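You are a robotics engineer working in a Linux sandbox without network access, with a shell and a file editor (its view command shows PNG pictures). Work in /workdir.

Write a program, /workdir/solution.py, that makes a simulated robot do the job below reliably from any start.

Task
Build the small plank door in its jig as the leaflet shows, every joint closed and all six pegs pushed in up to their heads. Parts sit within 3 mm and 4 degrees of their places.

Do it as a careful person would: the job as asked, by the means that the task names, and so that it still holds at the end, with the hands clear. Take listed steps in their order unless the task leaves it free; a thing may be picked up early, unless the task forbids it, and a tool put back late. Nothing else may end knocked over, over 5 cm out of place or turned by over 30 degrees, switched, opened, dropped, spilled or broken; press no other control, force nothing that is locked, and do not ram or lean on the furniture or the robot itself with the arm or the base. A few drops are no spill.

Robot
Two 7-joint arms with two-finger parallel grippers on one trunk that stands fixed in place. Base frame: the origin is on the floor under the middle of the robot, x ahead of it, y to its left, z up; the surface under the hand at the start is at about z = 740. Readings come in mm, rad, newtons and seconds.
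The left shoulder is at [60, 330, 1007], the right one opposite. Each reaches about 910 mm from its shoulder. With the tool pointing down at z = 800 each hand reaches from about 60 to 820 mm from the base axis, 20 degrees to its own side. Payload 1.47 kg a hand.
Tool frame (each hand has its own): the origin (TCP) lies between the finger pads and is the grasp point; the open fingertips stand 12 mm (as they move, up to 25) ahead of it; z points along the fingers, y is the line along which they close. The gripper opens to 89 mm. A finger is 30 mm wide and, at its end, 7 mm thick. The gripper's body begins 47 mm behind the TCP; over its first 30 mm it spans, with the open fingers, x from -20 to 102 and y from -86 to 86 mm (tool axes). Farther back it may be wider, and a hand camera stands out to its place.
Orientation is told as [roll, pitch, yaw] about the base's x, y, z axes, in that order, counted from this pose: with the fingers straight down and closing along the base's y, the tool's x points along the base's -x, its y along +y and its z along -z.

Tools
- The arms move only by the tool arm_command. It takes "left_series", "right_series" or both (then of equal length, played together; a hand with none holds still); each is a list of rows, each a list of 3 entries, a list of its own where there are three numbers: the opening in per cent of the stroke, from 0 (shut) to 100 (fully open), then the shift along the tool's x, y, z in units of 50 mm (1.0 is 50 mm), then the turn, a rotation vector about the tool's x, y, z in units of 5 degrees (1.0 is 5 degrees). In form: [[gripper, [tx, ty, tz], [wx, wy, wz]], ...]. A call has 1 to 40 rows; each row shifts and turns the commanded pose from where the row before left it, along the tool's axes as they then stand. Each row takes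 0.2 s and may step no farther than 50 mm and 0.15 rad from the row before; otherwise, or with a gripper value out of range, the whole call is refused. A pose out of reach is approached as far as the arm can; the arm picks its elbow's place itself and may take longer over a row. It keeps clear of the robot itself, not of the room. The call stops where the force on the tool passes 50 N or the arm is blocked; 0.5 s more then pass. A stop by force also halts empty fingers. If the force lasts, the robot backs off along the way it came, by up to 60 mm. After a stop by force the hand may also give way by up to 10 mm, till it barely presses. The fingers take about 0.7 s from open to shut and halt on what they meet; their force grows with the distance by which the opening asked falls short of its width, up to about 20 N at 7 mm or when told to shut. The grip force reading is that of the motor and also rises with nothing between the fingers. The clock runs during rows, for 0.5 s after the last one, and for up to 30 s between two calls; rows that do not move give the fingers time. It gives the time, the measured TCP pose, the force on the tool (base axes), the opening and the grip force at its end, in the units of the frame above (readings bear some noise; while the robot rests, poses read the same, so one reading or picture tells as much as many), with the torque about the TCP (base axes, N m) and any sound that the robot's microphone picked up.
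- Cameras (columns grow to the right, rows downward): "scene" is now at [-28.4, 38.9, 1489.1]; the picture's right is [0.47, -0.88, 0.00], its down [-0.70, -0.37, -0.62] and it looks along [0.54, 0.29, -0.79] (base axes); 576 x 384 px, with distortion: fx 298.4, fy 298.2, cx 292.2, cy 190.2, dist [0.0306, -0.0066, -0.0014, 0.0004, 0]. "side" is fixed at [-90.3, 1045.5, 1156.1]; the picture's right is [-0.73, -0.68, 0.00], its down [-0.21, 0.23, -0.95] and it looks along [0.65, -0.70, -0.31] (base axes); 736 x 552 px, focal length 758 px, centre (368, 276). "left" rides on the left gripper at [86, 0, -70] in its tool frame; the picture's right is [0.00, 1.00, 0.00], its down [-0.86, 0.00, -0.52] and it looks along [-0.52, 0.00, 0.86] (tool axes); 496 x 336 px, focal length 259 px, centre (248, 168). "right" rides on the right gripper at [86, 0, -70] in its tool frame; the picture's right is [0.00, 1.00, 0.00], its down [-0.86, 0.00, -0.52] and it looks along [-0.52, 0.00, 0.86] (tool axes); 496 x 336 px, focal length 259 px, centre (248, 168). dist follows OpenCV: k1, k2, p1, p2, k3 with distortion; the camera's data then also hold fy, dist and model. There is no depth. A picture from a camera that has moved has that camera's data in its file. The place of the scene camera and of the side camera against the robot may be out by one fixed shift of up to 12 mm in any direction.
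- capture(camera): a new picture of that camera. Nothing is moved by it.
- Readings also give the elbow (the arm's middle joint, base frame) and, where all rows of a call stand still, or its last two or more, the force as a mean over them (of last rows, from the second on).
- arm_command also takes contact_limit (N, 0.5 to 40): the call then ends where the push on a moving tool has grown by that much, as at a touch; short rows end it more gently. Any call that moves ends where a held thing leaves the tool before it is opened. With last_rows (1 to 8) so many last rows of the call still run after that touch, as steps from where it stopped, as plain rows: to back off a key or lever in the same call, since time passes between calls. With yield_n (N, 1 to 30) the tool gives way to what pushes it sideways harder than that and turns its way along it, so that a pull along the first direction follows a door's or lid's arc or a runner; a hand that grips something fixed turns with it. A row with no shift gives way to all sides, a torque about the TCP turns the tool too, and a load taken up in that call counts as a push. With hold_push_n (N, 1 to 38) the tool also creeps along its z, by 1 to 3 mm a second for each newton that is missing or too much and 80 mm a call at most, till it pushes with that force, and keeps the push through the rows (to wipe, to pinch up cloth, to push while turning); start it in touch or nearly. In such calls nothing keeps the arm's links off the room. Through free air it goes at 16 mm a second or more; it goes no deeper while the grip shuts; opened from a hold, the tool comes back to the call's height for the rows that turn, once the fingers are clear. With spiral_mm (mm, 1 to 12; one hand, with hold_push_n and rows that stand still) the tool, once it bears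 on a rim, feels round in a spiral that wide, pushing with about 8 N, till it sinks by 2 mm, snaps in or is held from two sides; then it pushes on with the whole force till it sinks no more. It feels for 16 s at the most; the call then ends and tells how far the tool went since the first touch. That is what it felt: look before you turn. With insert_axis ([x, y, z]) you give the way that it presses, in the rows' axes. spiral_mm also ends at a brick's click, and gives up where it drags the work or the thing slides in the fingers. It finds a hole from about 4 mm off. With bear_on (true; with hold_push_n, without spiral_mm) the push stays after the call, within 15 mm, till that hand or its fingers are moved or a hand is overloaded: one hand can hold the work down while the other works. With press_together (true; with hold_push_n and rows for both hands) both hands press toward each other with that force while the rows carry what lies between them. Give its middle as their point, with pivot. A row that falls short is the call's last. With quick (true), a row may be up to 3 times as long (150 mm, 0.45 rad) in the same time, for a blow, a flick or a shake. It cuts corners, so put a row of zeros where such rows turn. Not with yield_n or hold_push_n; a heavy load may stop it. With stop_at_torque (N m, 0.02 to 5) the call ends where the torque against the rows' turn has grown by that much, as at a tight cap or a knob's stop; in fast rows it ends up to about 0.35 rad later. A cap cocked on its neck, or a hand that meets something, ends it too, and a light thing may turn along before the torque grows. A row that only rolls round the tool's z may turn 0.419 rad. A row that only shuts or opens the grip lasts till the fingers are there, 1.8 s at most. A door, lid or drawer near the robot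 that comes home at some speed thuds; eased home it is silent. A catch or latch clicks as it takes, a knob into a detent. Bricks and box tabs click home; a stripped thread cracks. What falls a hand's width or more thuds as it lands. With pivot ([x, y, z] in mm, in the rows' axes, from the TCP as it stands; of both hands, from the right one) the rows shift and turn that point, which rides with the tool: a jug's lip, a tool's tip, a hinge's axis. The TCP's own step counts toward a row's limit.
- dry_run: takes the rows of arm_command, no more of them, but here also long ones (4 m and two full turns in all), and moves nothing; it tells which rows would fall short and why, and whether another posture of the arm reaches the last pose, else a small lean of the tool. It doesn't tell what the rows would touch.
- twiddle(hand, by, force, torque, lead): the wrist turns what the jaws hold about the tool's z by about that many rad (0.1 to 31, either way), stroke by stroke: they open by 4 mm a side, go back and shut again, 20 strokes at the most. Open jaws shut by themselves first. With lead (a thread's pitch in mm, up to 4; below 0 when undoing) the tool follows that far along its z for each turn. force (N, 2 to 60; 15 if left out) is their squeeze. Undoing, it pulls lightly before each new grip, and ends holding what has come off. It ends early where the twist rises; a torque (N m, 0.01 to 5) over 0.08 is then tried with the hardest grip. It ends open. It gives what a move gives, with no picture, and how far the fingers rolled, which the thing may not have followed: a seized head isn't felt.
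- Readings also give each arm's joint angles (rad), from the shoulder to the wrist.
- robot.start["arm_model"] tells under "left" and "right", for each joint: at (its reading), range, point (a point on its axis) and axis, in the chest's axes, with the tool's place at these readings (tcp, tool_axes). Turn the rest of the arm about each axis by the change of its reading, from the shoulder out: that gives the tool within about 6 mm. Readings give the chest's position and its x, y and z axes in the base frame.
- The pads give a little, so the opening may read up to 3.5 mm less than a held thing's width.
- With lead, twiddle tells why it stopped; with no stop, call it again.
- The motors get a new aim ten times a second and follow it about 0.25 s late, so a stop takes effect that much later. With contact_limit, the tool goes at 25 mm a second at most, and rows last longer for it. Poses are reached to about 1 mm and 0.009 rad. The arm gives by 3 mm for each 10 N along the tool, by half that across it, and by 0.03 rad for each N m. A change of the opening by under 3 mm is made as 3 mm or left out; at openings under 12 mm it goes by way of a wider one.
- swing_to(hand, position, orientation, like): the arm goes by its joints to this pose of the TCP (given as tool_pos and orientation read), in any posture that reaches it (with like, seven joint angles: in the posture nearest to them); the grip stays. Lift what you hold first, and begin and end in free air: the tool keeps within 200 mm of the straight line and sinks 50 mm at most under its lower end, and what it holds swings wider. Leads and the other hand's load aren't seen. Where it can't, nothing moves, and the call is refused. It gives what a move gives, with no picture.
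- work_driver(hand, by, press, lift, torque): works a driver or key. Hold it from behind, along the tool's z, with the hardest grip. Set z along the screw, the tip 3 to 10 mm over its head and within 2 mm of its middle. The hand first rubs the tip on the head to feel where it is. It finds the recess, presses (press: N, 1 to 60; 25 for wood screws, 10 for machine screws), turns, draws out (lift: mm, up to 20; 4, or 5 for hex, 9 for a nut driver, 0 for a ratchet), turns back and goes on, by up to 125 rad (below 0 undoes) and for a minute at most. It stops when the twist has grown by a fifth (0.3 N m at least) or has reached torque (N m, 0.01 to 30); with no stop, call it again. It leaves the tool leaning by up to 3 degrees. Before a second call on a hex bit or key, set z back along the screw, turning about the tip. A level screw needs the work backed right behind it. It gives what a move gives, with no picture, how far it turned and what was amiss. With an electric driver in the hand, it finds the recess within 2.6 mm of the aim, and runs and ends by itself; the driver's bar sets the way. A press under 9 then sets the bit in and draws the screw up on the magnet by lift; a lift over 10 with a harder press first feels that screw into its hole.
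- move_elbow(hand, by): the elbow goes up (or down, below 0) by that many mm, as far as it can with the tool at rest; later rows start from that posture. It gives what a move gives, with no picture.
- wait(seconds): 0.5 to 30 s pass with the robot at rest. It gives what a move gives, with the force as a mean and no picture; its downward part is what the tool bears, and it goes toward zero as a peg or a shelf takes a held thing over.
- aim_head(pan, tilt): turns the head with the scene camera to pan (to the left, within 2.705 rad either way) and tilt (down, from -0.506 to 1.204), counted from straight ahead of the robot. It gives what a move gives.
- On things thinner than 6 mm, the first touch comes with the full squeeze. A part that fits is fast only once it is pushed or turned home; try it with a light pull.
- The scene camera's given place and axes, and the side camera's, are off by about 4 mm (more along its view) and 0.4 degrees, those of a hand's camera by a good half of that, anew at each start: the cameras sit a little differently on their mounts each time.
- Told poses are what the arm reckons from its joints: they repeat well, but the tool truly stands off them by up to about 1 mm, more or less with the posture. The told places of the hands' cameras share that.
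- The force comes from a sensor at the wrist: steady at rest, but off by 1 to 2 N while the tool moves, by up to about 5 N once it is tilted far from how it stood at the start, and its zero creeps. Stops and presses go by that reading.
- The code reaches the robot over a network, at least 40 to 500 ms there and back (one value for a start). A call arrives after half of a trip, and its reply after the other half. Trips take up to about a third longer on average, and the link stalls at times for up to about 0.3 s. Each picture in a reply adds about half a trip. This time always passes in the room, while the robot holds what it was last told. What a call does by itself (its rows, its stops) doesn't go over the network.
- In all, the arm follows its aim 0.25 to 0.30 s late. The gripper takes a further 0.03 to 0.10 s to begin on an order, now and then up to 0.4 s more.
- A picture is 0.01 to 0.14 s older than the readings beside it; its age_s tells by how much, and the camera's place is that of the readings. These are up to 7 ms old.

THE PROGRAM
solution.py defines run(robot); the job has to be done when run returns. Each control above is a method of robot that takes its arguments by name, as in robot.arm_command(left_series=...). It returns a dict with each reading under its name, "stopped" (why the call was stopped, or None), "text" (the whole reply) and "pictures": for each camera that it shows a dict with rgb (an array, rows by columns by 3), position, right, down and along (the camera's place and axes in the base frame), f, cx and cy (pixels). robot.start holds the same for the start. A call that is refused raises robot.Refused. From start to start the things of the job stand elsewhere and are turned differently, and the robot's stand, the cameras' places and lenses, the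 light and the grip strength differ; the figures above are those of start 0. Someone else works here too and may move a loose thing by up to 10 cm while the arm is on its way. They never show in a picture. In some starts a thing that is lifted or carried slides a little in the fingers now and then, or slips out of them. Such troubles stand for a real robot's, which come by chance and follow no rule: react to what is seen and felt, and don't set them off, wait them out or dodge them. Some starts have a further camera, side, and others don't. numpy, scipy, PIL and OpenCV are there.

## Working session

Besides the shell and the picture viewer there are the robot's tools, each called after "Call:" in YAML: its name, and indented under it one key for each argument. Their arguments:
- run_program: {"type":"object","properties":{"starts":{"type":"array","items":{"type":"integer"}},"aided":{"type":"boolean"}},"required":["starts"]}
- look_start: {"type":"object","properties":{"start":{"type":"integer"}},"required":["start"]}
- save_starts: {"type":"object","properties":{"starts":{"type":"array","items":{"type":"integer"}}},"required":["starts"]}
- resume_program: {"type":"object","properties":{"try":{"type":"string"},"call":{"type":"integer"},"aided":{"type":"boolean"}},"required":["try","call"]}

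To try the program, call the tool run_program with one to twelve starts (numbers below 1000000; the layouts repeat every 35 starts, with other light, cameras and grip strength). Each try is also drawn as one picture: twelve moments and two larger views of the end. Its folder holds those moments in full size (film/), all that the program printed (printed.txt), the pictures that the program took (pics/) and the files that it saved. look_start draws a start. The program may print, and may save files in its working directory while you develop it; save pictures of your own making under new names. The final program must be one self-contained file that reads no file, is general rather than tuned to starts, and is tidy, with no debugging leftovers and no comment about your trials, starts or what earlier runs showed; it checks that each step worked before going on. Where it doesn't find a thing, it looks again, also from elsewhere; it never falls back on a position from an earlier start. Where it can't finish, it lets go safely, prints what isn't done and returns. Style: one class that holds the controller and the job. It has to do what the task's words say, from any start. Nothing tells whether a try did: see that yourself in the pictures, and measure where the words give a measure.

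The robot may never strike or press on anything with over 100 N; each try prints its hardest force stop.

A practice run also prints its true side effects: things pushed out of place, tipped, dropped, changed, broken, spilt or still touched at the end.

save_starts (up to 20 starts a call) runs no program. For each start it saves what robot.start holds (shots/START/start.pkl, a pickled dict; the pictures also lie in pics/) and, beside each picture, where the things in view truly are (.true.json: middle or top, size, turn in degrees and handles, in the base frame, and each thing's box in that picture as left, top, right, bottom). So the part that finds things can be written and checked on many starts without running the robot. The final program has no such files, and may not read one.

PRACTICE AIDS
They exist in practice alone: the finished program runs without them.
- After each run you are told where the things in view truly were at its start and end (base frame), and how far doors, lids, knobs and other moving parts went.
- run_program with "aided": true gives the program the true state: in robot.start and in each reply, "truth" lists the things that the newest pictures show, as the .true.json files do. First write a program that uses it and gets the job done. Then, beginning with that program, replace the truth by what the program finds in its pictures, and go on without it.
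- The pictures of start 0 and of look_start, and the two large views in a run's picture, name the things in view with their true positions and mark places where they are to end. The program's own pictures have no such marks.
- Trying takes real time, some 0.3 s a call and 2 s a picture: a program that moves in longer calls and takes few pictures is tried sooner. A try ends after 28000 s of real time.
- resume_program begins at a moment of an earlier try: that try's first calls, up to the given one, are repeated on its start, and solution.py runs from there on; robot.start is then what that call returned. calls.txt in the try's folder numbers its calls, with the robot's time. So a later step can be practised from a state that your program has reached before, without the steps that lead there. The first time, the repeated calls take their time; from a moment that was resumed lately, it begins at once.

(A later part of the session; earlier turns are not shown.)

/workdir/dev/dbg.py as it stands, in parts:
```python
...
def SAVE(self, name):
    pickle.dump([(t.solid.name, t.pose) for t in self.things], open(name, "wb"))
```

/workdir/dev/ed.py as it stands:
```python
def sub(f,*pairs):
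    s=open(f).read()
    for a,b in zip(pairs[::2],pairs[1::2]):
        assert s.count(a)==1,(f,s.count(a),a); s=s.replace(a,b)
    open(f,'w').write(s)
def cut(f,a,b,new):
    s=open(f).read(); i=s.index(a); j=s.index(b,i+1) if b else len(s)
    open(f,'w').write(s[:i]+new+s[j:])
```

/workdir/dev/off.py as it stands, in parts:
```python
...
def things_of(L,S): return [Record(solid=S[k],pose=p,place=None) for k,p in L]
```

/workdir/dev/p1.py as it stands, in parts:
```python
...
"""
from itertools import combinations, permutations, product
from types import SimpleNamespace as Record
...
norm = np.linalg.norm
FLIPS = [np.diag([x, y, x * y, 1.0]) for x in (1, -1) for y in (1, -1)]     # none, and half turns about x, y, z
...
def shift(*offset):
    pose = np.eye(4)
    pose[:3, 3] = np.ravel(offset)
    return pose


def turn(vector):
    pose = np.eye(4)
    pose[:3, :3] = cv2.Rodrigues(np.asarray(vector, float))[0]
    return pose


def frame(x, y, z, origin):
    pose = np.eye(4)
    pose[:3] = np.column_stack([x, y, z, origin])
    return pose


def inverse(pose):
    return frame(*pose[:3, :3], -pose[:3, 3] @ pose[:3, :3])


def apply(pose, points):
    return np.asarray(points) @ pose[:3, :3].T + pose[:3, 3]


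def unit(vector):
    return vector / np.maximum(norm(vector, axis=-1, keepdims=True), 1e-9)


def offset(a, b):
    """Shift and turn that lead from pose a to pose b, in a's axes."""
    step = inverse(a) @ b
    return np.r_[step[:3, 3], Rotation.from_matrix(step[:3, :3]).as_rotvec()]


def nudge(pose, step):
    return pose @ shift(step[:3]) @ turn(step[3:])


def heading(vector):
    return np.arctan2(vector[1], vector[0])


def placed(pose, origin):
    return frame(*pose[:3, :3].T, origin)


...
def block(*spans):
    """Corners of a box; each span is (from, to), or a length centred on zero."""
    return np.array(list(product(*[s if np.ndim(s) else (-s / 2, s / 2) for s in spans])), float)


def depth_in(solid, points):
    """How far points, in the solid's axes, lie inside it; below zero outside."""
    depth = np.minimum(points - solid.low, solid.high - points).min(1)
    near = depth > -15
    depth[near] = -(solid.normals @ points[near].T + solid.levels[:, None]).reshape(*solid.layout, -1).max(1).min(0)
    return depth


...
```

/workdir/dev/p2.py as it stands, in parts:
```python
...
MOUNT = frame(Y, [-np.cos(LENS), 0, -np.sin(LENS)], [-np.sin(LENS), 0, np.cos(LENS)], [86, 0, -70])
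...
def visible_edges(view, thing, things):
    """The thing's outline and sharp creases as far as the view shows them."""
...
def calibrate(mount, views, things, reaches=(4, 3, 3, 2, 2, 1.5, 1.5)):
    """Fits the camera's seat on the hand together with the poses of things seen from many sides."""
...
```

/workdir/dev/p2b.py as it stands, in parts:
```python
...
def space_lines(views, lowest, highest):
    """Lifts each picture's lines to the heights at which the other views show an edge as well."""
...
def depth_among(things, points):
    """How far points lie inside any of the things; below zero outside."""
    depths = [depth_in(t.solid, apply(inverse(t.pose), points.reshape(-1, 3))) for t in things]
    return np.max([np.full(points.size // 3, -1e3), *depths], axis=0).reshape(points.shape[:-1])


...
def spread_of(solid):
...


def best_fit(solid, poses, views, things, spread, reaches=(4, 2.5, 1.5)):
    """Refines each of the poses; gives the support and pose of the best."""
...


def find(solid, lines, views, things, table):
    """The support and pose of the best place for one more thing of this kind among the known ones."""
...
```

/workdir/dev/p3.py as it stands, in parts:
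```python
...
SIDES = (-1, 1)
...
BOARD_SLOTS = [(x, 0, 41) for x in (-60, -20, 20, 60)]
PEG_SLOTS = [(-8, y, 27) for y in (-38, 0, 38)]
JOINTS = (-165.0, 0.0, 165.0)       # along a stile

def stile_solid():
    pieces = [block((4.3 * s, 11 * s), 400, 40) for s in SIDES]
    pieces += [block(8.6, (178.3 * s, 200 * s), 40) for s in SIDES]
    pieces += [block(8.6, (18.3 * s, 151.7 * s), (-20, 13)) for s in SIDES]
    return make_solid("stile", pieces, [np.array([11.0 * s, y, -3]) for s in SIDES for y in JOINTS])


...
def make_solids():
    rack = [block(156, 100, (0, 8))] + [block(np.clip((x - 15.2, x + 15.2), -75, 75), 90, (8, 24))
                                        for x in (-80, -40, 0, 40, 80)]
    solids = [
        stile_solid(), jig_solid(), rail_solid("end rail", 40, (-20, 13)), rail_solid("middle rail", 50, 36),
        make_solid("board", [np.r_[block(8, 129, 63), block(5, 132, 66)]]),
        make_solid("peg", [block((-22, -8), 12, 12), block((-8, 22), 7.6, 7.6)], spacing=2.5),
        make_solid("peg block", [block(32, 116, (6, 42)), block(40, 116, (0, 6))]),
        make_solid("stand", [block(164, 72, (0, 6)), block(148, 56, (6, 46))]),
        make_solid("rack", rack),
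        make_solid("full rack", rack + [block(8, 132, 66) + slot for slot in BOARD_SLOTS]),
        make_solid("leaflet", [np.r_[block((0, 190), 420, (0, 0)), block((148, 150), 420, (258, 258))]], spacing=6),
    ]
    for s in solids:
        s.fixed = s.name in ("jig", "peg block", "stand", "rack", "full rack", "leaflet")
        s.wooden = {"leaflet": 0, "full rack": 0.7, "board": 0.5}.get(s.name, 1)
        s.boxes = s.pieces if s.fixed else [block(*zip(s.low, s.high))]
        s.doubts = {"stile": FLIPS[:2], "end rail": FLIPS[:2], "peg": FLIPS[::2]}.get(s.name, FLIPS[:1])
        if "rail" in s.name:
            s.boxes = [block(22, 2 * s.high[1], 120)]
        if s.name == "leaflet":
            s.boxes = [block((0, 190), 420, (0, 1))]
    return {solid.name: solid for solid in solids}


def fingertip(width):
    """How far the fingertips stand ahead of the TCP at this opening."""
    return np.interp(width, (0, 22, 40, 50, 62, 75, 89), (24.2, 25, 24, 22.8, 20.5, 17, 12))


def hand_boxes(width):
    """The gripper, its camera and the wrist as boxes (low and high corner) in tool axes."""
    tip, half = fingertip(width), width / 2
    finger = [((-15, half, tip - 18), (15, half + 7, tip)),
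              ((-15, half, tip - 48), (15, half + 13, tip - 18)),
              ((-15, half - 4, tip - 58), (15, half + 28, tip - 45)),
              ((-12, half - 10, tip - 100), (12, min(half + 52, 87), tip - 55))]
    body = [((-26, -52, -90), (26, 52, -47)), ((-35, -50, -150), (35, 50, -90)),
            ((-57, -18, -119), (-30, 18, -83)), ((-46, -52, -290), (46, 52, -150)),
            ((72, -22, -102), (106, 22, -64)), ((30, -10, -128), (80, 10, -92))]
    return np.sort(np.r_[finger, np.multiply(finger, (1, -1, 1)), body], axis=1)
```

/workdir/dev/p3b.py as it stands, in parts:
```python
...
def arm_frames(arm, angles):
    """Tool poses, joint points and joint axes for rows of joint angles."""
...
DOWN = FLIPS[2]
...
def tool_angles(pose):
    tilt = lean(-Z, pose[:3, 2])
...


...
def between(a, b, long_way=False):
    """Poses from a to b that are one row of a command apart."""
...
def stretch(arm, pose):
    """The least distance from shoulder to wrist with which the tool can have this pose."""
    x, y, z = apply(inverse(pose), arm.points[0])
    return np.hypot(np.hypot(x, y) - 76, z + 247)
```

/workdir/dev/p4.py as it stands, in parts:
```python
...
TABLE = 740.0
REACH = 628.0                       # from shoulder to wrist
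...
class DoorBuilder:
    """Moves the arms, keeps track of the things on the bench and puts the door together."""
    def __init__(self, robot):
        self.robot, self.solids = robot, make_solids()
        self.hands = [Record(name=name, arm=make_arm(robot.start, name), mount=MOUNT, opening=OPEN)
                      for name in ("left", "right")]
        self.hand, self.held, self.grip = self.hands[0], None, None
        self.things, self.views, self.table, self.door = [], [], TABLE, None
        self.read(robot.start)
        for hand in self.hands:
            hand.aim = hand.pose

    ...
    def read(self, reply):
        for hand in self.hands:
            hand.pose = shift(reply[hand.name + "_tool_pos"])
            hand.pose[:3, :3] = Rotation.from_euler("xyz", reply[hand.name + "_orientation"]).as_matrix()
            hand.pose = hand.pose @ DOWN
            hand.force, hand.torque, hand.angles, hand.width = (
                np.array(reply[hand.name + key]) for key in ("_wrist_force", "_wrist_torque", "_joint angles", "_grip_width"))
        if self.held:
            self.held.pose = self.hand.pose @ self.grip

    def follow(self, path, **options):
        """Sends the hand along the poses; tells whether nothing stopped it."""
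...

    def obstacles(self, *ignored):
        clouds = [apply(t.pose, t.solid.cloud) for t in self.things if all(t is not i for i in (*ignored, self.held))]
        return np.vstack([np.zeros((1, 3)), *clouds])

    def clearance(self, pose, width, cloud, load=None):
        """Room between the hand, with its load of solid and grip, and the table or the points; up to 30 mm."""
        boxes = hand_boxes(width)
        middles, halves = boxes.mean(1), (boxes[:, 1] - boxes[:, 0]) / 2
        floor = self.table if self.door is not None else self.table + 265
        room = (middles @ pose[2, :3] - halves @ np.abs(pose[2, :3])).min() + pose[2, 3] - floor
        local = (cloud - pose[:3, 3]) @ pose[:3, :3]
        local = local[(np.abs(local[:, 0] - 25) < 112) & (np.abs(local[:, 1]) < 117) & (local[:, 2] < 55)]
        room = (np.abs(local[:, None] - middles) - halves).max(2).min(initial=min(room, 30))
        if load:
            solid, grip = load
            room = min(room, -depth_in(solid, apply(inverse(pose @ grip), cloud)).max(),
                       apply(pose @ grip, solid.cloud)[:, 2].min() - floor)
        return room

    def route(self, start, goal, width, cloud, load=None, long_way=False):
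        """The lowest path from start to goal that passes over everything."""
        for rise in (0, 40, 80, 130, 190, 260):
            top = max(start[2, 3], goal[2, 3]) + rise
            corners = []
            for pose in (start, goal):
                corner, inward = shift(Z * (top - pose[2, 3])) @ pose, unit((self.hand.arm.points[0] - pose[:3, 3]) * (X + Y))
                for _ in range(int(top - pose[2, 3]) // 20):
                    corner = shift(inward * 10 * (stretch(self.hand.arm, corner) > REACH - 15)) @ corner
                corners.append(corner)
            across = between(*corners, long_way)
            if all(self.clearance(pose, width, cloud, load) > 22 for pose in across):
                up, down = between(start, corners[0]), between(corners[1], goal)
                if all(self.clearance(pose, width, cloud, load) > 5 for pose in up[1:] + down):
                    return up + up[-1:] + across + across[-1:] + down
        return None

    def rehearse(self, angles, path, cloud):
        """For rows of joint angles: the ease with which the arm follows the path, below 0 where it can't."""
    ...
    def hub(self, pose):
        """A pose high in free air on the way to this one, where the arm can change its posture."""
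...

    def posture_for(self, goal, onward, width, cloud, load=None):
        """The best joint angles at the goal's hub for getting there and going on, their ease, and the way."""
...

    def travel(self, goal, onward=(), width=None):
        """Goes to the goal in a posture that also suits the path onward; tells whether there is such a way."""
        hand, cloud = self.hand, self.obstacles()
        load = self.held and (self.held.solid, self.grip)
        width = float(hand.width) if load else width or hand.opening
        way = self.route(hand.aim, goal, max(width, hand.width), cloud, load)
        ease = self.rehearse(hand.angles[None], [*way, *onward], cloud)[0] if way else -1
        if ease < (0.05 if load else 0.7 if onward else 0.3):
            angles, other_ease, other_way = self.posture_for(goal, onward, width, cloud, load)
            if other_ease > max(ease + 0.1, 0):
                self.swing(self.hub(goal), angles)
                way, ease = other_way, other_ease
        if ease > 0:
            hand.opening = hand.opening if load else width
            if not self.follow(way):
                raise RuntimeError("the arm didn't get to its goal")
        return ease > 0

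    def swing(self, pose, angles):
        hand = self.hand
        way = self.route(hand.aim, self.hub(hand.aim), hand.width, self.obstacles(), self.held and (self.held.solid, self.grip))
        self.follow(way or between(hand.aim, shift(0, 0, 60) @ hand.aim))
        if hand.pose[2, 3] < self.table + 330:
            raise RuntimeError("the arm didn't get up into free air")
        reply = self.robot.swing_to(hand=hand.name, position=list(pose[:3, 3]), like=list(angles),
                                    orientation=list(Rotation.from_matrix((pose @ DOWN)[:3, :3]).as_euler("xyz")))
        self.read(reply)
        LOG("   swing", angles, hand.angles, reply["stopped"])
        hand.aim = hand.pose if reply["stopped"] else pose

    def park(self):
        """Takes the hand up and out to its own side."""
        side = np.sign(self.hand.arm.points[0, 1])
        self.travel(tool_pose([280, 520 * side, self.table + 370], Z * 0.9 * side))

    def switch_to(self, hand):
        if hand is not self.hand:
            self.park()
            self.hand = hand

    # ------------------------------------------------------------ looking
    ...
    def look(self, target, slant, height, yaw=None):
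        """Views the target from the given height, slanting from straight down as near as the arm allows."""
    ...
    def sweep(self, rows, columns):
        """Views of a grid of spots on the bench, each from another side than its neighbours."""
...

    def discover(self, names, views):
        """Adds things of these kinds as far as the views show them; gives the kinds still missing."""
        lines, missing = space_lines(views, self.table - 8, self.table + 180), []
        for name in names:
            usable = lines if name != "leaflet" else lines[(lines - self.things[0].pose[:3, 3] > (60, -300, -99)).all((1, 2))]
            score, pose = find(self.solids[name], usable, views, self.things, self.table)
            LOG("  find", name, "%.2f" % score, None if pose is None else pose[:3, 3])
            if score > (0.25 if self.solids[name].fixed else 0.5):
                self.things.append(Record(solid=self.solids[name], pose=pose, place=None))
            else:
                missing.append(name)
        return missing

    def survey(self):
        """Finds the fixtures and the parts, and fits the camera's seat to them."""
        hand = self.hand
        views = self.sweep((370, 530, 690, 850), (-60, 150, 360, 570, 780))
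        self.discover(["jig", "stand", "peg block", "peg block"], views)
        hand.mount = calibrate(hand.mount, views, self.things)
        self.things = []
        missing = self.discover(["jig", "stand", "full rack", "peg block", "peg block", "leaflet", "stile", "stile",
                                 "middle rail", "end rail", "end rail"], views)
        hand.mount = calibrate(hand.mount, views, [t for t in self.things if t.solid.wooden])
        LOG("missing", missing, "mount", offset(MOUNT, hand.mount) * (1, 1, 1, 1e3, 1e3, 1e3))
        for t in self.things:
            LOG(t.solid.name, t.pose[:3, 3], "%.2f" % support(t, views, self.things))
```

```bash
cd /workdir/dev && python3 - <<'E'
from ed import *
cut('p3.py','    for s in solids:','def fingertip','''    for s in solids:
        s.fixed = s.name not in HANDLES
        s.wooden = {"leaflet": 0, "full rack": 0.7, "board": 0.5}.get(s.name, 1)
        s.boxes = s.pieces if s.fixed else [block(*zip(s.low, s.high))]
        s.doubts = {"stile": FLIPS[:2], "end rail": FLIPS[:2], "peg": FLIPS[::2]}.get(s.name, FLIPS[:1])
        if "rail" in s.name:
            s.boxes = [block(22, 2 * s.high[1], 120)]
        if s.name == "leaflet":
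            s.boxes = [block((0, 190), 420, (0, 1))]
        s.grips = [grip for handle in HANDLES.get(s.name, ()) for grip in make_grips(s, *handle)]
    return {solid.name: solid for solid in solids}


def make_grips(solid, box, axis, price):
    """Holds on a box across one axis: for each way to turn the tool, its poses in the solid's axes and their faults."""
    low, high = box.min(0), box.max(0)
    width, across = (high - low)[axis], np.roll(np.eye(3), -axis, axis=0)
    ticks = [np.linspace(a - 10, b + 10, 17) if b - a < 70 else np.linspace(a, b, 17) for a, b in zip(low, high)]
    ticks[axis] = [(low + high)[axis] / 2]
    tips = np.array(list(product(*ticks)))
    pad = np.array(list(product(np.arange(-14, 15, 2), [0], np.arange(-29, 0, 2))))
    weight = 7e-6 * sum(ConvexHull(piece).volume for piece in solid.pieces)
    for side, angle in product(SIDES, np.radians(np.arange(0, 360, 10))):
        ahead = np.cos(angle) * across[1] + np.sin(angle) * across[2]
        tool = frame(np.cross(side * across[0], ahead), side * across[0], ahead, np.zeros(3))
        spots = tips[:, None] + apply(tool, pad)
        touching = ((spots >= low) & (spots <= high)).all(2)
        count = touching.sum(1)
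        middle = touching @ pad / np.maximum(count, 1)[:, None]
        radius = np.sqrt(np.abs(touching @ np.square(pad).sum(1) / np.maximum(count, 1) - np.square(middle).sum(1)) + 1)
        fault = price + 60 / np.maximum(count, 1) + weight * norm(tips + apply(tool, middle), axis=1) / (13 * radius)
        order = [i for i in np.argsort(fault) if count[i] >= 18 and fault[i] < 5]
        yield Record(tool=tool, width=width, origins=tips[order] - fingertip(width) * ahead, faults=fault[order])


''')
sub('p3.py','def stile_solid','''HANDLES = {                         # where a part can be held: a box, the axis across which, and how unwelcome
    "stile": [(block(22, 400, 40), 0, 0), (block(22, 400, 40), 2, 0.5)],
    "end rail": [(block(22, 40, 120), 1, 0), (block(22, 40, 120), 0, 0.2), (block(7.8, 25.8, 196), 1, 0.5)],
    "middle rail": [(block(22, 50, 120), 1, 0), (block(22, 50, 120), 0, 0.2), (block(7.8, 35.8, 196), 1, 0.5)],
    "board": [(block(8, 130, 64), 0, 0), (block(6, 130, 66), 2, 0.5)],
    "peg": [(block((-22, -8), 12, 12), 1, 0)],
}


def stile_solid''')
sub('p3b.py','''    x, y, z = apply(inverse(pose), arm.points[0])
''','''    x, y, z = ((arm.points[0] - pose[..., None, :3, 3]) @ pose[..., :3, :3])[..., 0, :].T
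''')
cut('p4.py','    def clearance(','    def route(','''    def clearance(self, pose, width, cloud, load=None):
        """Room between the hand, with its load of solid and grip, and the table or the points; up to 30 mm."""
        floor = self.table if self.jig else self.table + 265
        room = min(hand_bottom(pose, width) - floor, hand_room(pose, width, cloud))
        if load:
            solid, grip = load
            room = min(room, -depth_in(solid, apply(inverse(pose @ grip), cloud)).max(),
                       apply(pose @ grip, solid.cloud)[:, 2].min() - floor)
        return room

''')
sub('p3.py','def hand_boxes(width):','@lru_cache(256)\ndef hand_boxes(width):')
sub('p1.py','from itertools','from functools import lru_cache\nfrom itertools')
open('p3.py','a').write('''def hand_bottom(pose, width):
    return (hand_boxes(width) * pose[2, :3]).min(1).sum(1).min() + pose[2, 3]


def hand_room(pose, width, cloud):
    """How far the hand keeps off the points, up to 30 mm."""
    low, high = hand_boxes(width).transpose(1, 2, 0)[..., None]
    x, y, z = local = pose[:3, :3].T @ cloud.T - (pose[:3, 3] @ pose[:3, :3])[:, None]
    local = local[:, None, (np.abs(x - 25) < 112) & (np.abs(y) < 117) & (z < 55)]
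    return np.maximum(low - local, local - high).max(0).min(initial=30)


''')
sub('p4.py',"self.things, self.views, self.table, self.door = [], [], TABLE, None","self.things, self.lost, self.table, self.jig = [], [], TABLE, None",
'''            hand.force, hand.torque, hand.angles, hand.width = (
                np.array(reply[hand.name + key]) for key in ("_wrist_force", "_wrist_torque", "_joint angles", "_grip_width"))''','''            hand.force, hand.torque, hand.angles = (
                np.array(reply[hand.name + key]) for key in ("_wrist_force", "_wrist_torque", "_joint angles"))
            hand.width = reply[hand.name + "_grip_width"]''')
cut('p4.py','    def travel(','    def park(','''    def travel(self, goal, onward=(), width=None):
        """Goes to the goal in a posture that also suits the path onward; tells whether there is such a way."""
        hand, cloud, load = self.hand, self.obstacles(), self.load()
        width = hand.width if load or width is None else width
        enough, ease, way = 0.05 if load else 0.7 if onward else 0.3, -1, None
        for long_way in (False, True):
            if ease < enough:
                path = self.route(hand.aim, goal, max(width, hand.width), cloud, load, long_way)
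                if path and (trial := self.rehearse(hand.angles[None], [*path, *onward], cloud)[0]) > ease:
                    ease, way = trial, path
        if ease < enough:
            angles, trial, path = self.posture_for(goal, onward, width, cloud, load)
            if trial > max(ease + 0.1, 0):
                ease, way = trial * self.swing(self.hub(goal), angles), path
        if ease > 0:
            hand.opening = hand.opening if load else width
            if not self.follow(way):
                raise RuntimeError("the arm didn't get to its goal")
        return ease > 0

    def load(self):
        return self.held and (self.held.solid, self.grip)

    def swing(self, pose, angles):
        """Changes the arm's posture high above the bench, by way of a plain one if need be."""
        hand = self.hand
        way = self.route(hand.aim, self.hub(hand.aim), hand.width, self.obstacles(), self.load())
        self.follow(way or between(hand.aim, shift(0, 0, 60) @ hand.aim))
        if hand.pose[2, 3] < self.table + 330:
            raise RuntimeError("the arm didn't get up into free air")
        plain = np.array([-heading(pose[:3, 3] - hand.arm.points[0]), -0.25, 0, 1.7, 0, 1.65, 0])
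        for stops in ([(pose, angles)], [(arm_frames(hand.arm, plain[None])[0][0], plain), (pose, angles)]):
            try:
                for stop, like in stops:
                    orientation = Rotation.from_matrix((stop @ DOWN)[:3, :3]).as_euler("xyz")
                    self.read(self.robot.swing_to(hand=hand.name, position=list(stop[:3, 3]),
                                                  orientation=list(orientation), like=list(like)))
                    hand.aim = stop if norm(offset(hand.pose, stop)) < 3 else hand.pose
                    LOG("   swing", like, hand.angles)
                return np.abs(hand.angles - angles).max() < 0.5
            except self.robot.Refused as e:
                LOG("   REFUSED", hand.angles, like, e)
        return False

''')
cut('p4.py','    def discover(',None,'''    def discover(self, names, views):
        """Adds things of these kinds as far as the views show them; gives the kinds still missing."""
        lines, missing = space_lines(views, self.table - 8, self.table + 180), []
        for name in names:
            usable = lines if name != "leaflet" else lines[(lines - self.things[0].pose[:3, 3] > (60, -300, -99)).all((1, 2))]
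            score, pose = find(self.solids[name], usable, views, self.things, self.table)
            LOG("  find", name, "%.2f" % score, None if pose is None else pose[:3, 3])
            if score > (0.25 if self.solids[name].fixed else 0.5):
                self.add(name, pose @ FLIPS[3] if self.solids[name].fixed and pose[0, 0] < 0 else pose)
            else:
                missing.append(name)
        return missing

    def add(self, name, pose):
        self.things.append(Record(solid=self.solids[name], pose=pose, place=None))

    def all_of(self, name):
        return [t for t in self.things if t.solid.name == name]

    def survey(self):
        """Finds the fixtures and the parts, and fits the camera's seat to them."""
        hand = self.hand
        views = self.sweep((370, 530, 690, 850), (-60, 150, 360, 570, 780))
        self.discover(["jig", "stand", "peg block", "peg block"], views)
        hand.mount = calibrate(hand.mount, views, self.things)
        self.things = []
        missing = self.discover(["jig", "stand", "full rack", "peg block", "peg block", "leaflet", "stile", "stile",
                                 "middle rail", "end rail", "end rail"], views)
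        hand.mount = calibrate(hand.mount, views, [t for t in self.things if t.solid.wooden])
        LOG("missing", missing, "mount", offset(MOUNT, hand.mount) * (1, 1, 1, 1e3, 1e3, 1e3))
        SAVE(self, "things.pkl")
        self.unpack()
        self.lost = [(name, self.jig.pose[:3, 3]) for name in missing]

    def unpack(self):
        self.jig = self.all_of("jig")[0]
        self.jig.pose = shift(self.jig.pose[:3, 3]) @ turn(Z * heading(self.jig.pose[:, 0]))
        self.table = self.jig.pose[2, 3]
        for rack in self.all_of("full rack"):
            rack.solid = self.solids["rack"]
            for slot in BOARD_SLOTS:
                self.add("board", rack.pose @ shift(slot))
        for holder, slot in product(self.all_of("peg block"), PEG_SLOTS):
            self.add("peg", holder.pose @ shift(slot))

    def track(self, thing, views, spread=None, doubts=FLIPS[:1]):
        """Brings the thing's pose up to date; tells whether the views still show it there."""
        spread = spread_of(thing.solid) if spread is None else np.asarray(spread)
        others = [t for t in self.things if t is not thing]
        seen = sum(len(visible_edges(view, thing, others)) for view in views)
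        if seen < 20:
            LOG("  track", thing.solid.name, "unseen", seen)
            return True
        enough = 0.5 * seen / (seen + 10)
        fits = [best_fit(thing.solid, [thing.pose @ d], views, others, spread, (6, 4, 2.5, 1.5)) for d in doubts]
        if max(f[0] for f in fits) < 1.2 * enough:
            steps = np.random.default_rng(0).normal(size=(24, 6)) * spread
            fits.append(best_fit(thing.solid, [nudge(thing.pose, s) for s in steps], views, others, spread, (12, 8, 4, 2.5, 1.5)))
        score, pose = max(fits, key=lambda f: f[0])
        LOG("  track", thing.solid.name, seen, np.array([f[0] for f in fits]), pose[:3, 3], offset(thing.pose, pose) * (1, 1, 1, 57, 57, 57))
        if score > enough:
            thing.pose = pose
        return score > enough

    def review(self, views, spot, radius):
        """Tracks the loose things near a spot, and notes those that are gone."""
        for thing in [t for t in self.things if not t.solid.fixed and not t.place and t is not self.held]:
            if norm(apply(thing.pose, thing.solid.cloud) - spot, axis=1).min() < radius:
                doubts = [turn(X * a) for a in (0, -0.5, 0.5)] if thing.solid.name == "peg" else thing.solid.doubts
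                if not self.track(thing, views, doubts=doubts):
                    self.forget(thing)

    def forget(self, thing):
        self.things = [t for t in self.things if t is not thing]
        self.lost.append((thing.solid.name, thing.pose[:3, 3]))
        if thing.place:
            thing.place.part = None

    def examine(self, part):
        """Looks closely at a part from both of its sides."""
        spot, length = part.pose[:3, 3], part.pose[:3, np.argmax(part.solid.high)]
        side = unit(np.cross(Z, length) + 0.05 * part.pose[:3, 1])[:2]
        ahead = 0.45 * length[:2] * (part.solid.name == "peg")
        views = [view for s in SIDES for view in self.look(spot, ahead + 0.5 * s * side, 150 + 0.7 * part.solid.high.max())]
        self.review(views, spot, 20 + part.solid.high.max() * 1.2)
        return views

    def search(self):
        """Looks for what is lost, first near where it was and then all over the bench."""
        for wide in (False, True):
            for name, spot in list(self.lost):
                ring = [np.array([np.cos(a), np.sin(a), 0]) for a in np.arange(5) * 1.257 + 0.3]
                x, y, _ = self.jig.pose[:3, 3]
                views = self.sweep(x + np.array([-190, -60, 70, 180]), y + np.arange(-330, 600, 180)) if wide else [
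                    view for r in ring for view in self.look(np.r_[spot[:2], self.table] + 40 * r, -0.3 * r[:2], 310)]
                missing = self.discover([name], views)
                self.lost = [entry for entry in self.lost if entry[1] is not spot or missing]

    # ------------------------------------------------------------ planning

    def leaflet(self):
        """The places in the door, step by step."""
        def place(kind, origin, flips, gates, anchors=(), axis=-Z, slide=0):
            return Record(kind=kind, pose=self.jig.pose @ shift(origin), flips=[FLIPS[f] for f in flips], gates=gates,
                          anchors=anchors, axis=self.jig.pose[:3, :3] @ axis, slide=slide, part=None)

        lower = place("stile", (0, 0, 50), (0, 3), (24,))
        rails = [place("end rail" if y else "middle rail", (0, y, 130), flips, (39,), [(lower, (0, y, 20))])
                 for y, flips in zip(JOINTS, ((0, 2), (0, 1, 2, 3), (1, 3)))]
        boards = [[place("board", (0, 85 * s, z), (0, 1, 2, 3), (262 - z, 223 - z),
                         [(rails[1], (0, 20 * s, 60)), (rails[1 + s], (0, -15 * s, 60))], slide=min(195 - z, 80))
                   for s in SIDES] for z in (96, 162)]
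        upper = place("stile", (0, 0, 210), (1, 2), (39,), [(rail, (0, 0, 99)) for rail in rails])
        pegs = [place("peg", (-3, y, z + up), (0,), (30,), [(stile, (-11, y, up))], X)
                for stile, z, up in ((lower, 50, -3), (upper, 210, 3)) for y in JOINTS]
        return [[lower], rails, *boards, [upper], pegs[:3], pegs[3:]]

    def goal(self, place):
        """The place's pose, corrected by where the parts that make it up really stand."""
        if not place.anchors:
            return place.pose
        wanted = np.array([apply(other.pose, point) for other, point in place.anchors])
        errors = np.array([apply(other.part.pose @ other.flip, point) for other, point in place.anchors]) - wanted
        arms = wanted - wanted.mean(0)
        twist = np.cross(arms, errors)[:, 2].sum() / (np.square(arms).sum() + 1)
        return shift(errors.mean(0)) @ place.pose @ turn(Z * twist)

    def pickups(self, part):
        """The holds with which the active hand can take the part as it lies."""
        pose, cloud, picks = upright(part.pose) if part.solid.name == "peg" else part.pose, self.obstacles(part), []
        cloud = cloud[norm(cloud - pose[:3, 3], axis=1) < 330 + part.solid.high.max()]
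        for grip in part.solid.grips:
            tools = np.tile(grip.tool, (len(grip.origins), 1, 1))
            tools[:, :3, 3] = grip.origins
            tools, holds = pose @ tools, []
            if len(tools) and tools[0, 2, 2] < -0.3:
                heights = hand_bottom(tools[0], grip.width) + tools[:, 2, 3] - tools[0, 2, 3] - self.table
                for i in np.flatnonzero((heights > 1.5) & (stretch(self.hand.arm, tools) < REACH)):
                    if hand_room(inverse(pose) @ tools[i], grip.width + 5, part.solid.cloud) < 2:
                        continue
                    for gap in (7, 3.5):
                        room = min(hand_room(tools[i], grip.width + 2 * gap, cloud), heights[i], gap)
                        if room > 3:
                            break
                    if room > 0.8 and all(hand_room(shift(0, 0, up) @ tools[i], grip.width + 2 * gap, cloud) > 0.8 for up in (20, 50)):
                        holds.append(Record(part=part, pick=tools[i], grip=inverse(tools[i]) @ pose, width=grip.width,
                                            opening=grip.width + 2 * gap, cost=grip.faults[i] + tools[i, 2, 2] + 3 / min(room, 4)))
            picks += [sorted(holds, key=lambda h: h.cost)] if holds else []
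        return picks

    def deliveries(self, picks, place):
        """For each way to turn the tool, the best of its holds that also lets the hand fill the place."""
        goal, plans = self.goal(place), []
        cloud = self.obstacles(picks[0][0].part) if picks else np.zeros((1, 3))
        cloud = cloud[norm(cloud - goal[:3, 3], axis=1) < 450]
        for holds, flip in product(picks, place.flips):
            best = Record(cost=np.inf)
            for hold in holds:
                tool = goal @ flip @ inverse(hold.grip)
                if tool[2, 2] > 0.05 or tool[:3, 2] @ place.axis < -0.05 or hold.cost - 0.3 > best.cost:
                    break
                if stretch(self.hand.arm, tool) > REACH:
                    continue
                room, short = 4, np.inf
                for level in (*np.arange(place.gates[0], place.slide, -20), *np.arange(0, place.slide + 1, 5)[::-1]):
                    here = self.clearance(shift(-level * place.axis) @ tool, hold.opening, cloud)
                    if here < (4 if place.slide else 1):
                        break
                    room, short = min(room, here), level
                sight = unit(goal[:3, 3] + 40 * place.axis - (tool @ MOUNT)[:3, 3])
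                cost = hold.cost + tool[2, 2] + 3 / room + short / 25 + 2 * max(0.8 - sight @ (tool @ MOUNT)[:3, 2], 0)
                cost += abs(np.arccos(sight @ place.axis) - 0.5)
                if short <= place.slide and cost < best.cost:
                    best = Record(**{**vars(hold), "cost": cost}, place=place, flip=flip, short=short, home=tool)
            plans += [best] if best.cost < np.inf else []
        return plans

    def way_out(self, part):
        """Shifts, one after another, that take the part clear of its neighbours; none if something lies on it."""
        others = [t for t in self.things if t is not part]
        skin = apply(part.pose, part.solid.inner)
        length = part.pose[:3, np.argmax(part.solid.high)]
        for first in (0 * Z, -38 * length, 38 * length):
            if first[2] > -5 and all((depth_among(others, skin + step) > 0).mean() < 0.015
                                     for step in (first, first + 8 * Z, first + 20 * Z, first + 40 * Z, first + 60 * Z)):
                return [first, first + 75 * Z]
        return None

    def choose(self, plans):
        """The best of the plans that the arm can carry out."""
        best = None
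        for plan in sorted(plans, key=lambda p: p.cost)[:14]:
            if best and plan.cost >= best.cost:
                break
            cloud, place = self.obstacles(plan.part), plan.place
            plan.above = shift(0, 0, 60) @ plan.pick
            plan.out = [shift(step) @ plan.pick for step in self.way_out(plan.part)]
            before = shift(-place.axis * (place.gates[0] + 30)) @ plan.home
            for long_way in (False, True):
                carry = self.route(plan.out[-1], before, plan.width, cloud, (plan.part.solid, plan.grip), long_way)
                if carry:
                    path = [*between(plan.above, plan.pick), *between(plan.pick, plan.out[0]), *between(*plan.out), *carry,
                            *between(before, shift(-place.axis * plan.short) @ plan.home)]
                    ease = self.posture_for(plan.above, path, plan.opening, cloud)[1]
                    cost = plan.cost + 1.5 * (1 - ease) ** 2 + len(carry) / 100
                    if ease > 0 and (not best or cost < best.cost):
                        best = Record(**{**vars(plan), "cost": cost}, path=path, ease=ease)
                    if ease > 0.5:
                        break
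        return best


''')
sub('p1.py','def placed(pose','''def upright(pose):
    """The pose rolled about its x axis till its y axis is level."""
    y = unit(np.cross(Z, pose[:3, 0]) + 1e-3 * pose[:3, 1])
    return frame(pose[:3, 0], y, np.cross(pose[:3, 0], y), pose[:3, 3])


def placed(pose''')
E
cat > offb.py <<'E'
from off import *
def LOG(*a): print(*a)
exec(compile(open('/workdir/dev/p4.py').read(),'/workdir/dev/p4.py','exec'))
B=DoorBuilder(Record(start=pickle.load(open('/workdir/shots/3/start.pkl','rb'))))
def setup(f):
    B.things=things_of(pickle.load(open(f,'rb')),B.solids); B.hand=B.hands[0]
    for t in B.things:
        if t.solid.fixed and t.pose[0,0]<0: t.pose=t.pose@FLIPS[3]
    B.unpack()
def desc(p): return 'None' if p is None else '%s at %s -> %s cost %.1f ease %.2f w %g/%g pick %s home %s short %d grip %s n%d'%(p.part.solid.name,p.part.pose[:3,3].round(),p.place.pose[:3,3].round(),p.cost,p.ease,p.width,p.opening,np.degrees(tool_angles(p.pick)).round(),np.degrees(tool_angles(p.home)).round(),p.short,(p.home[:3,3]-p.place.pose[:3,3]).round(),len(p.path))
E
cat > t8.py <<'E'
from offb import *
for s in sys.argv[1:]:
    setup(sorted(glob.glob(f'../runs/*_start{s}/things.pkl'))[-1]); print('==',s)
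    for step in B.leaflet():
        for _ in step:
            t=time.time(); todo=[p for p in step if not p.part]
            parts=[x for x in B.things if not x.place and x.solid.name in [p.kind for p in todo] and B.way_out(x)]
            parts.sort(key=lambda x:x.pose[0,3]*(-1 if 'rail' in x.solid.name else 1))
            for x in parts:
                picks=B.pickups(x); t1=time.time()-t
                plans=[q for p in todo if p.kind==x.solid.name for q in B.deliveries(picks,p)]; t2=time.time()-t
                p=B.choose(plans); print(len(picks),len(plans),desc(p),'%.1f %.1f %.1f'%(t1,t2,time.time()-t))
                if p: break
            if not p: x=parts[0]; pl=[q for q in todo if q.kind==x.solid.name][0]; p=Record(part=x,place=pl,flip=pl.flips[0])
            p.part.pose=p.place.pose@p.flip; p.part.place=p.place; p.place.part=p.part; p.place.flip=p.flip
E
time python3 t8.py 28
```

```text
Traceback (most recent call last):
  File "/workdir/dev/t8.py", line 3, in <module>
    setup(sorted(glob.glob(f'../runs/*_start{s}/things.pkl'))[-1]); print('==',s)
          ~~~~~~~~~~~~~~~~~~~~~~~~~~~~~~~~~~~~~~~~~~~~~~~~~~~^^^^
IndexError: list index out of range

real	0m3.218s
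user	0m3.114s
sys	0m0.060s
```

```bash
cd /workdir/dev && time python3 t8.py 34
```

```text
== 34
26 0 None 10.7 10.7 10.7
24 46 stile at [472. 347. 759.] -> [622. 341. 789.] cost -0.0 ease 1.00 w 22/36 pick [-0. -0. 92.] home [-0. -0. 90.] short 0 grip [ 0.  0. 10.] n17 21.3 22.9 25.4
18 18 end rail at [733. 642. 753.] -> [622. 176. 869.] cost 2.1 ease 1.00 w 40/47 pick [41. -2. 75.] home [   0.  -50. -180.] short 0 grip [-24.  -0. -22.] n34 2.7 2.8 3.0
29 22 end rail at [539. 809. 751.] -> [622. 506. 869.] cost 1.4 ease 0.84 w 40/54 pick [ 7. -7. 35.] home [   0.  -80. -180.] short 0 grip [-21.  -0.   4.] n49 3.3 5.7 8.6
32 24 None 27.7 29.8 36.9
19 70 board at [562.  20. 780.] -> [622. 256. 835.] cost 1.0 ease 1.00 w 8/22 pick [-20.  -0.  90.] home [-20.  -0.  90.] short 15 grip [  0. -32.  39.] n27 18.1 54.5 59.6
18 32 board at [602.  20. 780.] -> [622. 426. 835.] cost 1.1 ease 1.00 w 8/22 pick [-20.  -0.  90.] home [-20.  -0.  90.] short 15 grip [  0. -32.  39.] n32 15.7 31.2 33.1
16 60 board at [642.  20. 780.] -> [622. 256. 901.] cost -0.0 ease 1.00 w 8/22 pick [  0.  -0. -90.] home [ -0.  -0. -90.] short 0 grip [  0. -16.  19.] n25 13.7 24.2 29.1
12 23 board at [682.  20. 780.] -> [622. 426. 901.] cost 0.0 ease 1.00 w 8/22 pick [ 0. -0. 90.] home [-0. -0. 90.] short 0 grip [-0. 16. 19.] n30 9.6 14.2 19.4
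26 52 stile at [406. 395. 759.] -> [622. 341. 949.] cost 0.2 ease 0.73 w 22/36 pick [-10.   0.  87.] home [-10.  -0.  90.] short 0 grip [-0.  4. 13.] n24 5.8 6.8 11.3
18 21 peg at [469. 679. 767.] -> [619. 506. 786.] cost 2.8 ease 0.89 w 12/19 pick [  0. -28.   0.] home [  0. -30.   0.] short 0 grip [-36.  -0.  11.] n20 12.0 18.4 19.4
18 14 peg at [469. 641. 767.] -> [619. 341. 786.] cost 3.7 ease 0.43 w 12/19 pick [  0. -18.   0.] home [  0. -20.   0.] short 0 grip [-34.  -0.  13.] n24 9.3 14.0 19.5
18 7 peg at [469. 603. 767.] -> [619. 176. 786.] cost 4.8 ease 0.01 w 12/26 pick [  0. -18.   0.] home [  0. -20.   0.] short 0 grip [-36.  -0.  13.] n27 11.4 13.1 16.4
18 39 peg at [470. -18. 766.] -> [619. 176. 952.] cost 1.7 ease 1.00 w 12/26 pick [ 0.  0. -0.] home [ 0. -0.  0.] short 0 grip [-28.  -0.  15.] n23 10.3 12.0 12.7
18 26 peg at [470.  20. 766.] -> [619. 341. 952.] cost 1.7 ease 1.00 w 12/26 pick [ 0.  0. -0.] home [ 0. -0.  0.] short 0 grip [-28.  -0.  15.] n26 9.4 10.5 11.0
18 13 peg at [470.  58. 767.] -> [619. 506. 952.] cost 2.3 ease 0.36 w 12/26 pick [ 0.  0. -0.] home [ 0. -0.  0.] short 0 grip [-28.  -0.  15.] n29 8.1 8.7 9.2
real	5m18.254s
user	5m7.096s
sys	0m10.994s
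```

```bash
cd /workdir/dev && python3 - <<'E'
from ed import *
cut('p3.py','def hand_room(',None,'''def hand_room(pose, width, cloud, most=8):
    """How far the hand keeps off the points, up to the most that matters."""
    low, high = hand_boxes(width).transpose(1, 2, 0)[..., None]
    x, y, z = local = pose[:3, :3].T @ cloud.T - (pose[:3, 3] @ pose[:3, :3])[:, None]
    near = (np.abs(x) < 15 + most) & (z < 25 + most) | (np.abs(x - 25) < 82 + most) & (z < most - 47)
    local = local[:, None, near & (np.abs(y) < 87 + most)]
    return np.maximum(low - local, local - high).max(0).min(initial=most)


''')
sub('p3.py',"np.linspace(a - 10, b + 10, 17) if b - a < 70 else np.linspace(a, b, 17)","np.linspace(a - 10, b + 10, 15) if b - a < 70 else np.linspace(a, b, 13)")
cut('p4.py','    def clearance(','    def route(','''    def clearance(self, pose, width, cloud, load=None, most=30):
        """Room between the hand, with its load of solid and grip, and the table or the points."""
        floor = self.table if self.jig else self.table + 265
        room = min(hand_bottom(pose, width) - floor, hand_room(pose, width, cloud, most))
        if load:
            solid, grip = load
            room = min(room, -depth_in(solid, apply(inverse(pose @ grip), cloud)).max(),
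                       apply(pose @ grip, solid.cloud)[:, 2].min() - floor)
        return room

''')
cut('p4.py','    def obstacles(','    def clearance(','''    def obstacles(self, ignored=None, spot=None, radius=260):
        """Points on everything but the held and the ignored thing; given a spot, those over and around it."""
        cloud = np.vstack([np.zeros((1, 3))] + [apply(t.pose, t.solid.cloud) for t in self.things
                                                if t is not ignored and t is not self.held])
        if spot is not None:
            cloud = cloud[(norm((cloud - spot)[:, :2], axis=1) < radius + cloud[:, 2] - spot[2]) & (cloud[:, 2] > spot[2] - 130)]
        return cloud

''')
cut('p4.py','    def pickups(','    def way_out(','''    def options(self, part, places):
        """Every hold on the part that is in reach both where it lies and at one of the places, best first."""
        arm, pose, plans = self.hand.arm, upright(part.pose) if part.solid.name == "peg" else part.pose, []
        ends = [(place, flip, self.goal(place) @ flip) for place in places for flip in place.flips]
        for grip in part.solid.grips:
            holds = np.tile(grip.tool, (len(grip.origins), 1, 1))
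            holds[:, :3, 3] = grip.origins
            picks = pose @ holds
            if not len(picks) or picks[0, 2, 2] > -0.3:
                continue
            heights = hand_bottom(picks[0], grip.width) + picks[:, 2, 3] - picks[0, 2, 3] - self.table
            usable, takes = (heights > 1.5) & (stretch(arm, picks) < REACH), {}
            for place, flip, goal in ends:
                homes, family = goal @ holds, Record(tries=0)
                if homes[0, 2, 2] > 0.05 or homes[0, :3, 2] @ place.axis < -0.05:
                    continue
                cameras = homes @ MOUNT
                sights = unit(goal[:3, 3] + place.axis * np.abs(place.axis @ goal[:3, :3]) @ part.solid.high - cameras[:, :3, 3])
                costs = grip.faults + picks[0, 2, 2] + homes[0, 2, 2] + place.price + bool(place.anchors) * (
                    2 * np.maximum(0.85 - sights @ cameras[0, :3, 2], 0) + 2 * np.abs(np.arccos(sights @ place.axis) - 0.5))
                for i in np.flatnonzero(usable & (stretch(arm, homes) < REACH)):
                    take = takes.setdefault(i, Record(pose=picks[i], hold=holds[i], width=grip.width, room=None))
                    plans.append(Record(part=part, take=take, place=place, flip=flip, home=homes[i], cost=costs[i], family=family))
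        return sorted(plans, key=lambda plan: plan.cost)

    def check_take(self, take, solid, cloud):
        """Finds the opening for this hold, and the room that the hand has on its way down to it."""
        take.room = 0
        if hand_room(take.hold, take.width + 5, solid.cloud, 3) > 2:
            for gap in (7, 3.5):
                room = self.clearance(take.pose, take.width + 2 * gap, cloud, most=gap)
                if room > max(take.room + 0.5, 0.8) and all(
                        hand_room(shift(0, 0, up) @ take.pose, take.width + 2 * gap, cloud, 1) > 0.8 for up in (20, 50)):
                    take.room, take.opening = room, take.width + 2 * gap
                if room > 3:
                    break

    def check_home(self, plan, cloud):
        """Finds how far short of the place the hand has to let go; gives the room it has till there."""
        place = plan.place

        def room(level):
            return self.clearance(shift(-level * place.axis) @ plan.home, plan.take.opening, cloud, most=5)

        levels = np.arange(0, place.slide + 1, 4)
        plan.short = levels[bisect_left(levels[:-1], 4, key=room)]
        if room(plan.short) < (4 if place.slide else 1):
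            return 0
        return min(room(level) for level in np.arange(plan.short, place.gates[0] + 30, 25))

    def check_path(self, plan):
        """Finds the whole path of a plan; gives the ease with which the arm can follow it."""
        take, place, cloud, best = plan.take, plan.place, self.obstacles(plan.part), 0
        plan.above = shift(0, 0, 60) @ take.pose
        plan.out = [shift(step) @ take.pose for step in self.way_out(plan.part)]
        before = shift(-place.axis * (place.gates[0] + 30)) @ plan.home
        for long_way in (False, True):
            carry = best < 0.5 and self.route(plan.out[1], before, take.width, cloud, (plan.part.solid, inverse(take.hold)), long_way)
            if carry:
                path = [*between(plan.above, take.pose), *between(take.pose, plan.out[0]), *between(*plan.out), *carry,
                        *between(before, shift(-place.axis * plan.short) @ plan.home)]
                ease = self.posture_for(plan.above, path, take.opening, cloud)[1] * (0.7 if long_way else 1)
                if ease > best:
                    best, plan.path = ease, path
        return best

    def plan(self, part, places):
        """The best way for the active hand to take the part to one of the places, if there is any."""
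        queue = [(plan.cost, i, plan) for i, plan in enumerate(self.options(part, places))] if self.way_out(part) else []
        near_part = self.obstacles(part, part.pose[:3, 3], 130 + part.solid.high.max())
        near_place = {id(place): self.obstacles(part, place.pose[:3, 3]) for place in places}
        rehearsals = 0
        while queue:
            cost, i, plan = heappop(queue)
            if hasattr(plan, "ease"):
                return plan
            if plan.family.tries >= 1 or rehearsals > 40:
                continue
            if plan.take.room is None:
                self.check_take(plan.take, part.solid, near_part)
            if hasattr(plan, "short"):
                plan.ease, rehearsals = self.check_path(plan), rehearsals + 1
                plan.family.tries += 1 if plan.ease else 0.5
                extra = plan.ease > 0 and 0.01 + 2 * (1 - plan.ease) ** 3
            else:
                room = plan.take.room and self.check_home(plan, near_place[id(plan.place)])
                extra = room >= 1 and 3 / min(room, 4) + 3 / min(plan.take.room, 4) - 1.49 + plan.short / 30
            if extra:
                plan.cost += extra
                heappush(queue, (plan.cost - 0.3, i, plan))
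        return None

''')
cut('p4.py','    def choose(',None,'')
sub('p4.py','slide=slide, part=None)','slide=slide, part=None, price=0)',"place.axis * np.abs(place.axis @ goal[:3, :3]) @ part.solid.high -","place.axis * (np.abs(place.axis @ goal[:3, :3]) @ part.solid.high) -")
sub('p1.py','from functools import lru_cache\n','from bisect import bisect_left\nfrom functools import lru_cache\nfrom heapq import heappop, heappush\n')
sub('offb.py','p.width,p.opening,np.degrees(tool_angles(p.pick))','p.take.width,p.take.opening,np.degrees(tool_angles(p.take.pose))')
cut('t8.py','                picks=B','                if p: break',"                p=B.plan(x,[p for p in todo if p.kind==x.solid.name]); print(desc(p),'%.1f'%(time.time()-t))\n")
sub('p1.py','''    depth = np.minimum(points - solid.low, solid.high - points).min(1)
''','''    x, y, z = ((solid.high - solid.low) / 2 - np.abs(points - (solid.high + solid.low) / 2)).T
    depth = np.minimum(np.minimum(x, y), z)
''')
E
time python3 t8.py 34
```

```text
== 34
None 0.0
stile at [472. 347. 759.] -> [622. 341. 789.] cost -1.6 ease 1.00 w 22/36 pick [-0. -0. 92.] home [-0. -0. 90.] short 0 grip [0. 0. 8.] n17 0.3
end rail at [733. 642. 753.] -> [622. 176. 869.] cost 0.9 ease 1.00 w 40/47 pick [41. -2. 75.] home [   0.  -50. -180.] short 0 grip [-24.  -0. -15.] n34 0.4
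end rail at [539. 809. 751.] -> [622. 506. 869.] cost -0.2 ease 0.60 w 40/54 pick [ 7. -7. 35.] home [   0.  -80. -180.] short 0 grip [-18.  -0.   4.] n49 0.7
middle rail at [533. 443. 750.] -> [622. 341. 869.] cost 2.1 ease 0.91 w 35.8/49.8 pick [-20.  -2. -84.] home [   0.  -70. -180.] short 0 grip [-19.  -0.  90.] n37 9.5
board at [562.  20. 780.] -> [622. 256. 835.] cost -0.6 ease 1.00 w 8/22 pick [-10.  -0.  90.] home [-10.  -0.  90.] short 20 grip [  0. -17.  42.] n26 4.2
board at [602.  20. 780.] -> [622. 426. 835.] cost -0.6 ease 1.00 w 8/22 pick [-10.  -0.  90.] home [-10.  -0.  90.] short 20 grip [  0. -17.  42.] n31 2.4
board at [642.  20. 780.] -> [622. 256. 901.] cost -1.6 ease 1.00 w 8/22 pick [  0.  -0. -90.] home [ -0.  -0. -90.] short 0 grip [  0. -22.  18.] n25 0.2
board at [682.  20. 780.] -> [622. 426. 901.] cost -1.6 ease 1.00 w 8/22 pick [ 0. -0. 90.] home [-0. -0. 90.] short 0 grip [-0. 22. 18.] n30 0.2
stile at [406. 395. 759.] -> [622. 341. 949.] cost -1.3 ease 0.51 w 22/36 pick [-10.   0.  87.] home [ 10.   0. -90.] short 0 grip [ 0. -4. 12.] n46 0.4
peg at [469. 679. 767.] -> [619. 506. 786.] cost 1.7 ease 1.00 w 12/26 pick [  0. -18.   0.] home [  0. -20.   0.] short 0 grip [-36.  -0.  14.] n20 1.5
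peg at [469. 641. 767.] -> [619. 341. 786.] cost 1.9 ease 0.42 w 12/26 pick [  0. -18.   0.] home [  0. -20.   0.] short 0 grip [-36.  -0.  14.] n24 2.3
peg at [469. 603. 767.] -> [619. 176. 786.] cost 4.2 ease 0.04 w 12/26 pick [  0. -18.   0.] home [  0. -20.   0.] short 0 grip [-36.  -0.  12.] n27 4.3
peg at [470. -18. 766.] -> [619. 176. 952.] cost 0.1 ease 1.00 w 12/26 pick [ 0.  0. -0.] home [ 0. -0.  0.] short 0 grip [-27.  -0.   9.] n23 0.4
peg at [470.  20. 766.] -> [619. 341. 952.] cost 0.1 ease 1.00 w 12/26 pick [ 0.  0. -0.] home [ 0. -0.  0.] short 0 grip [-27.  -0.   9.] n26 0.3
peg at [470.  58. 767.] -> [619. 506. 952.] cost 0.6 ease 0.36 w 12/26 pick [ 0.  0. -0.] home [ 0. -0.  0.] short 0 grip [-27.  -0.   9.] n29 0.5
real	0m29.995s
user	0m29.729s
sys	0m0.180s
```

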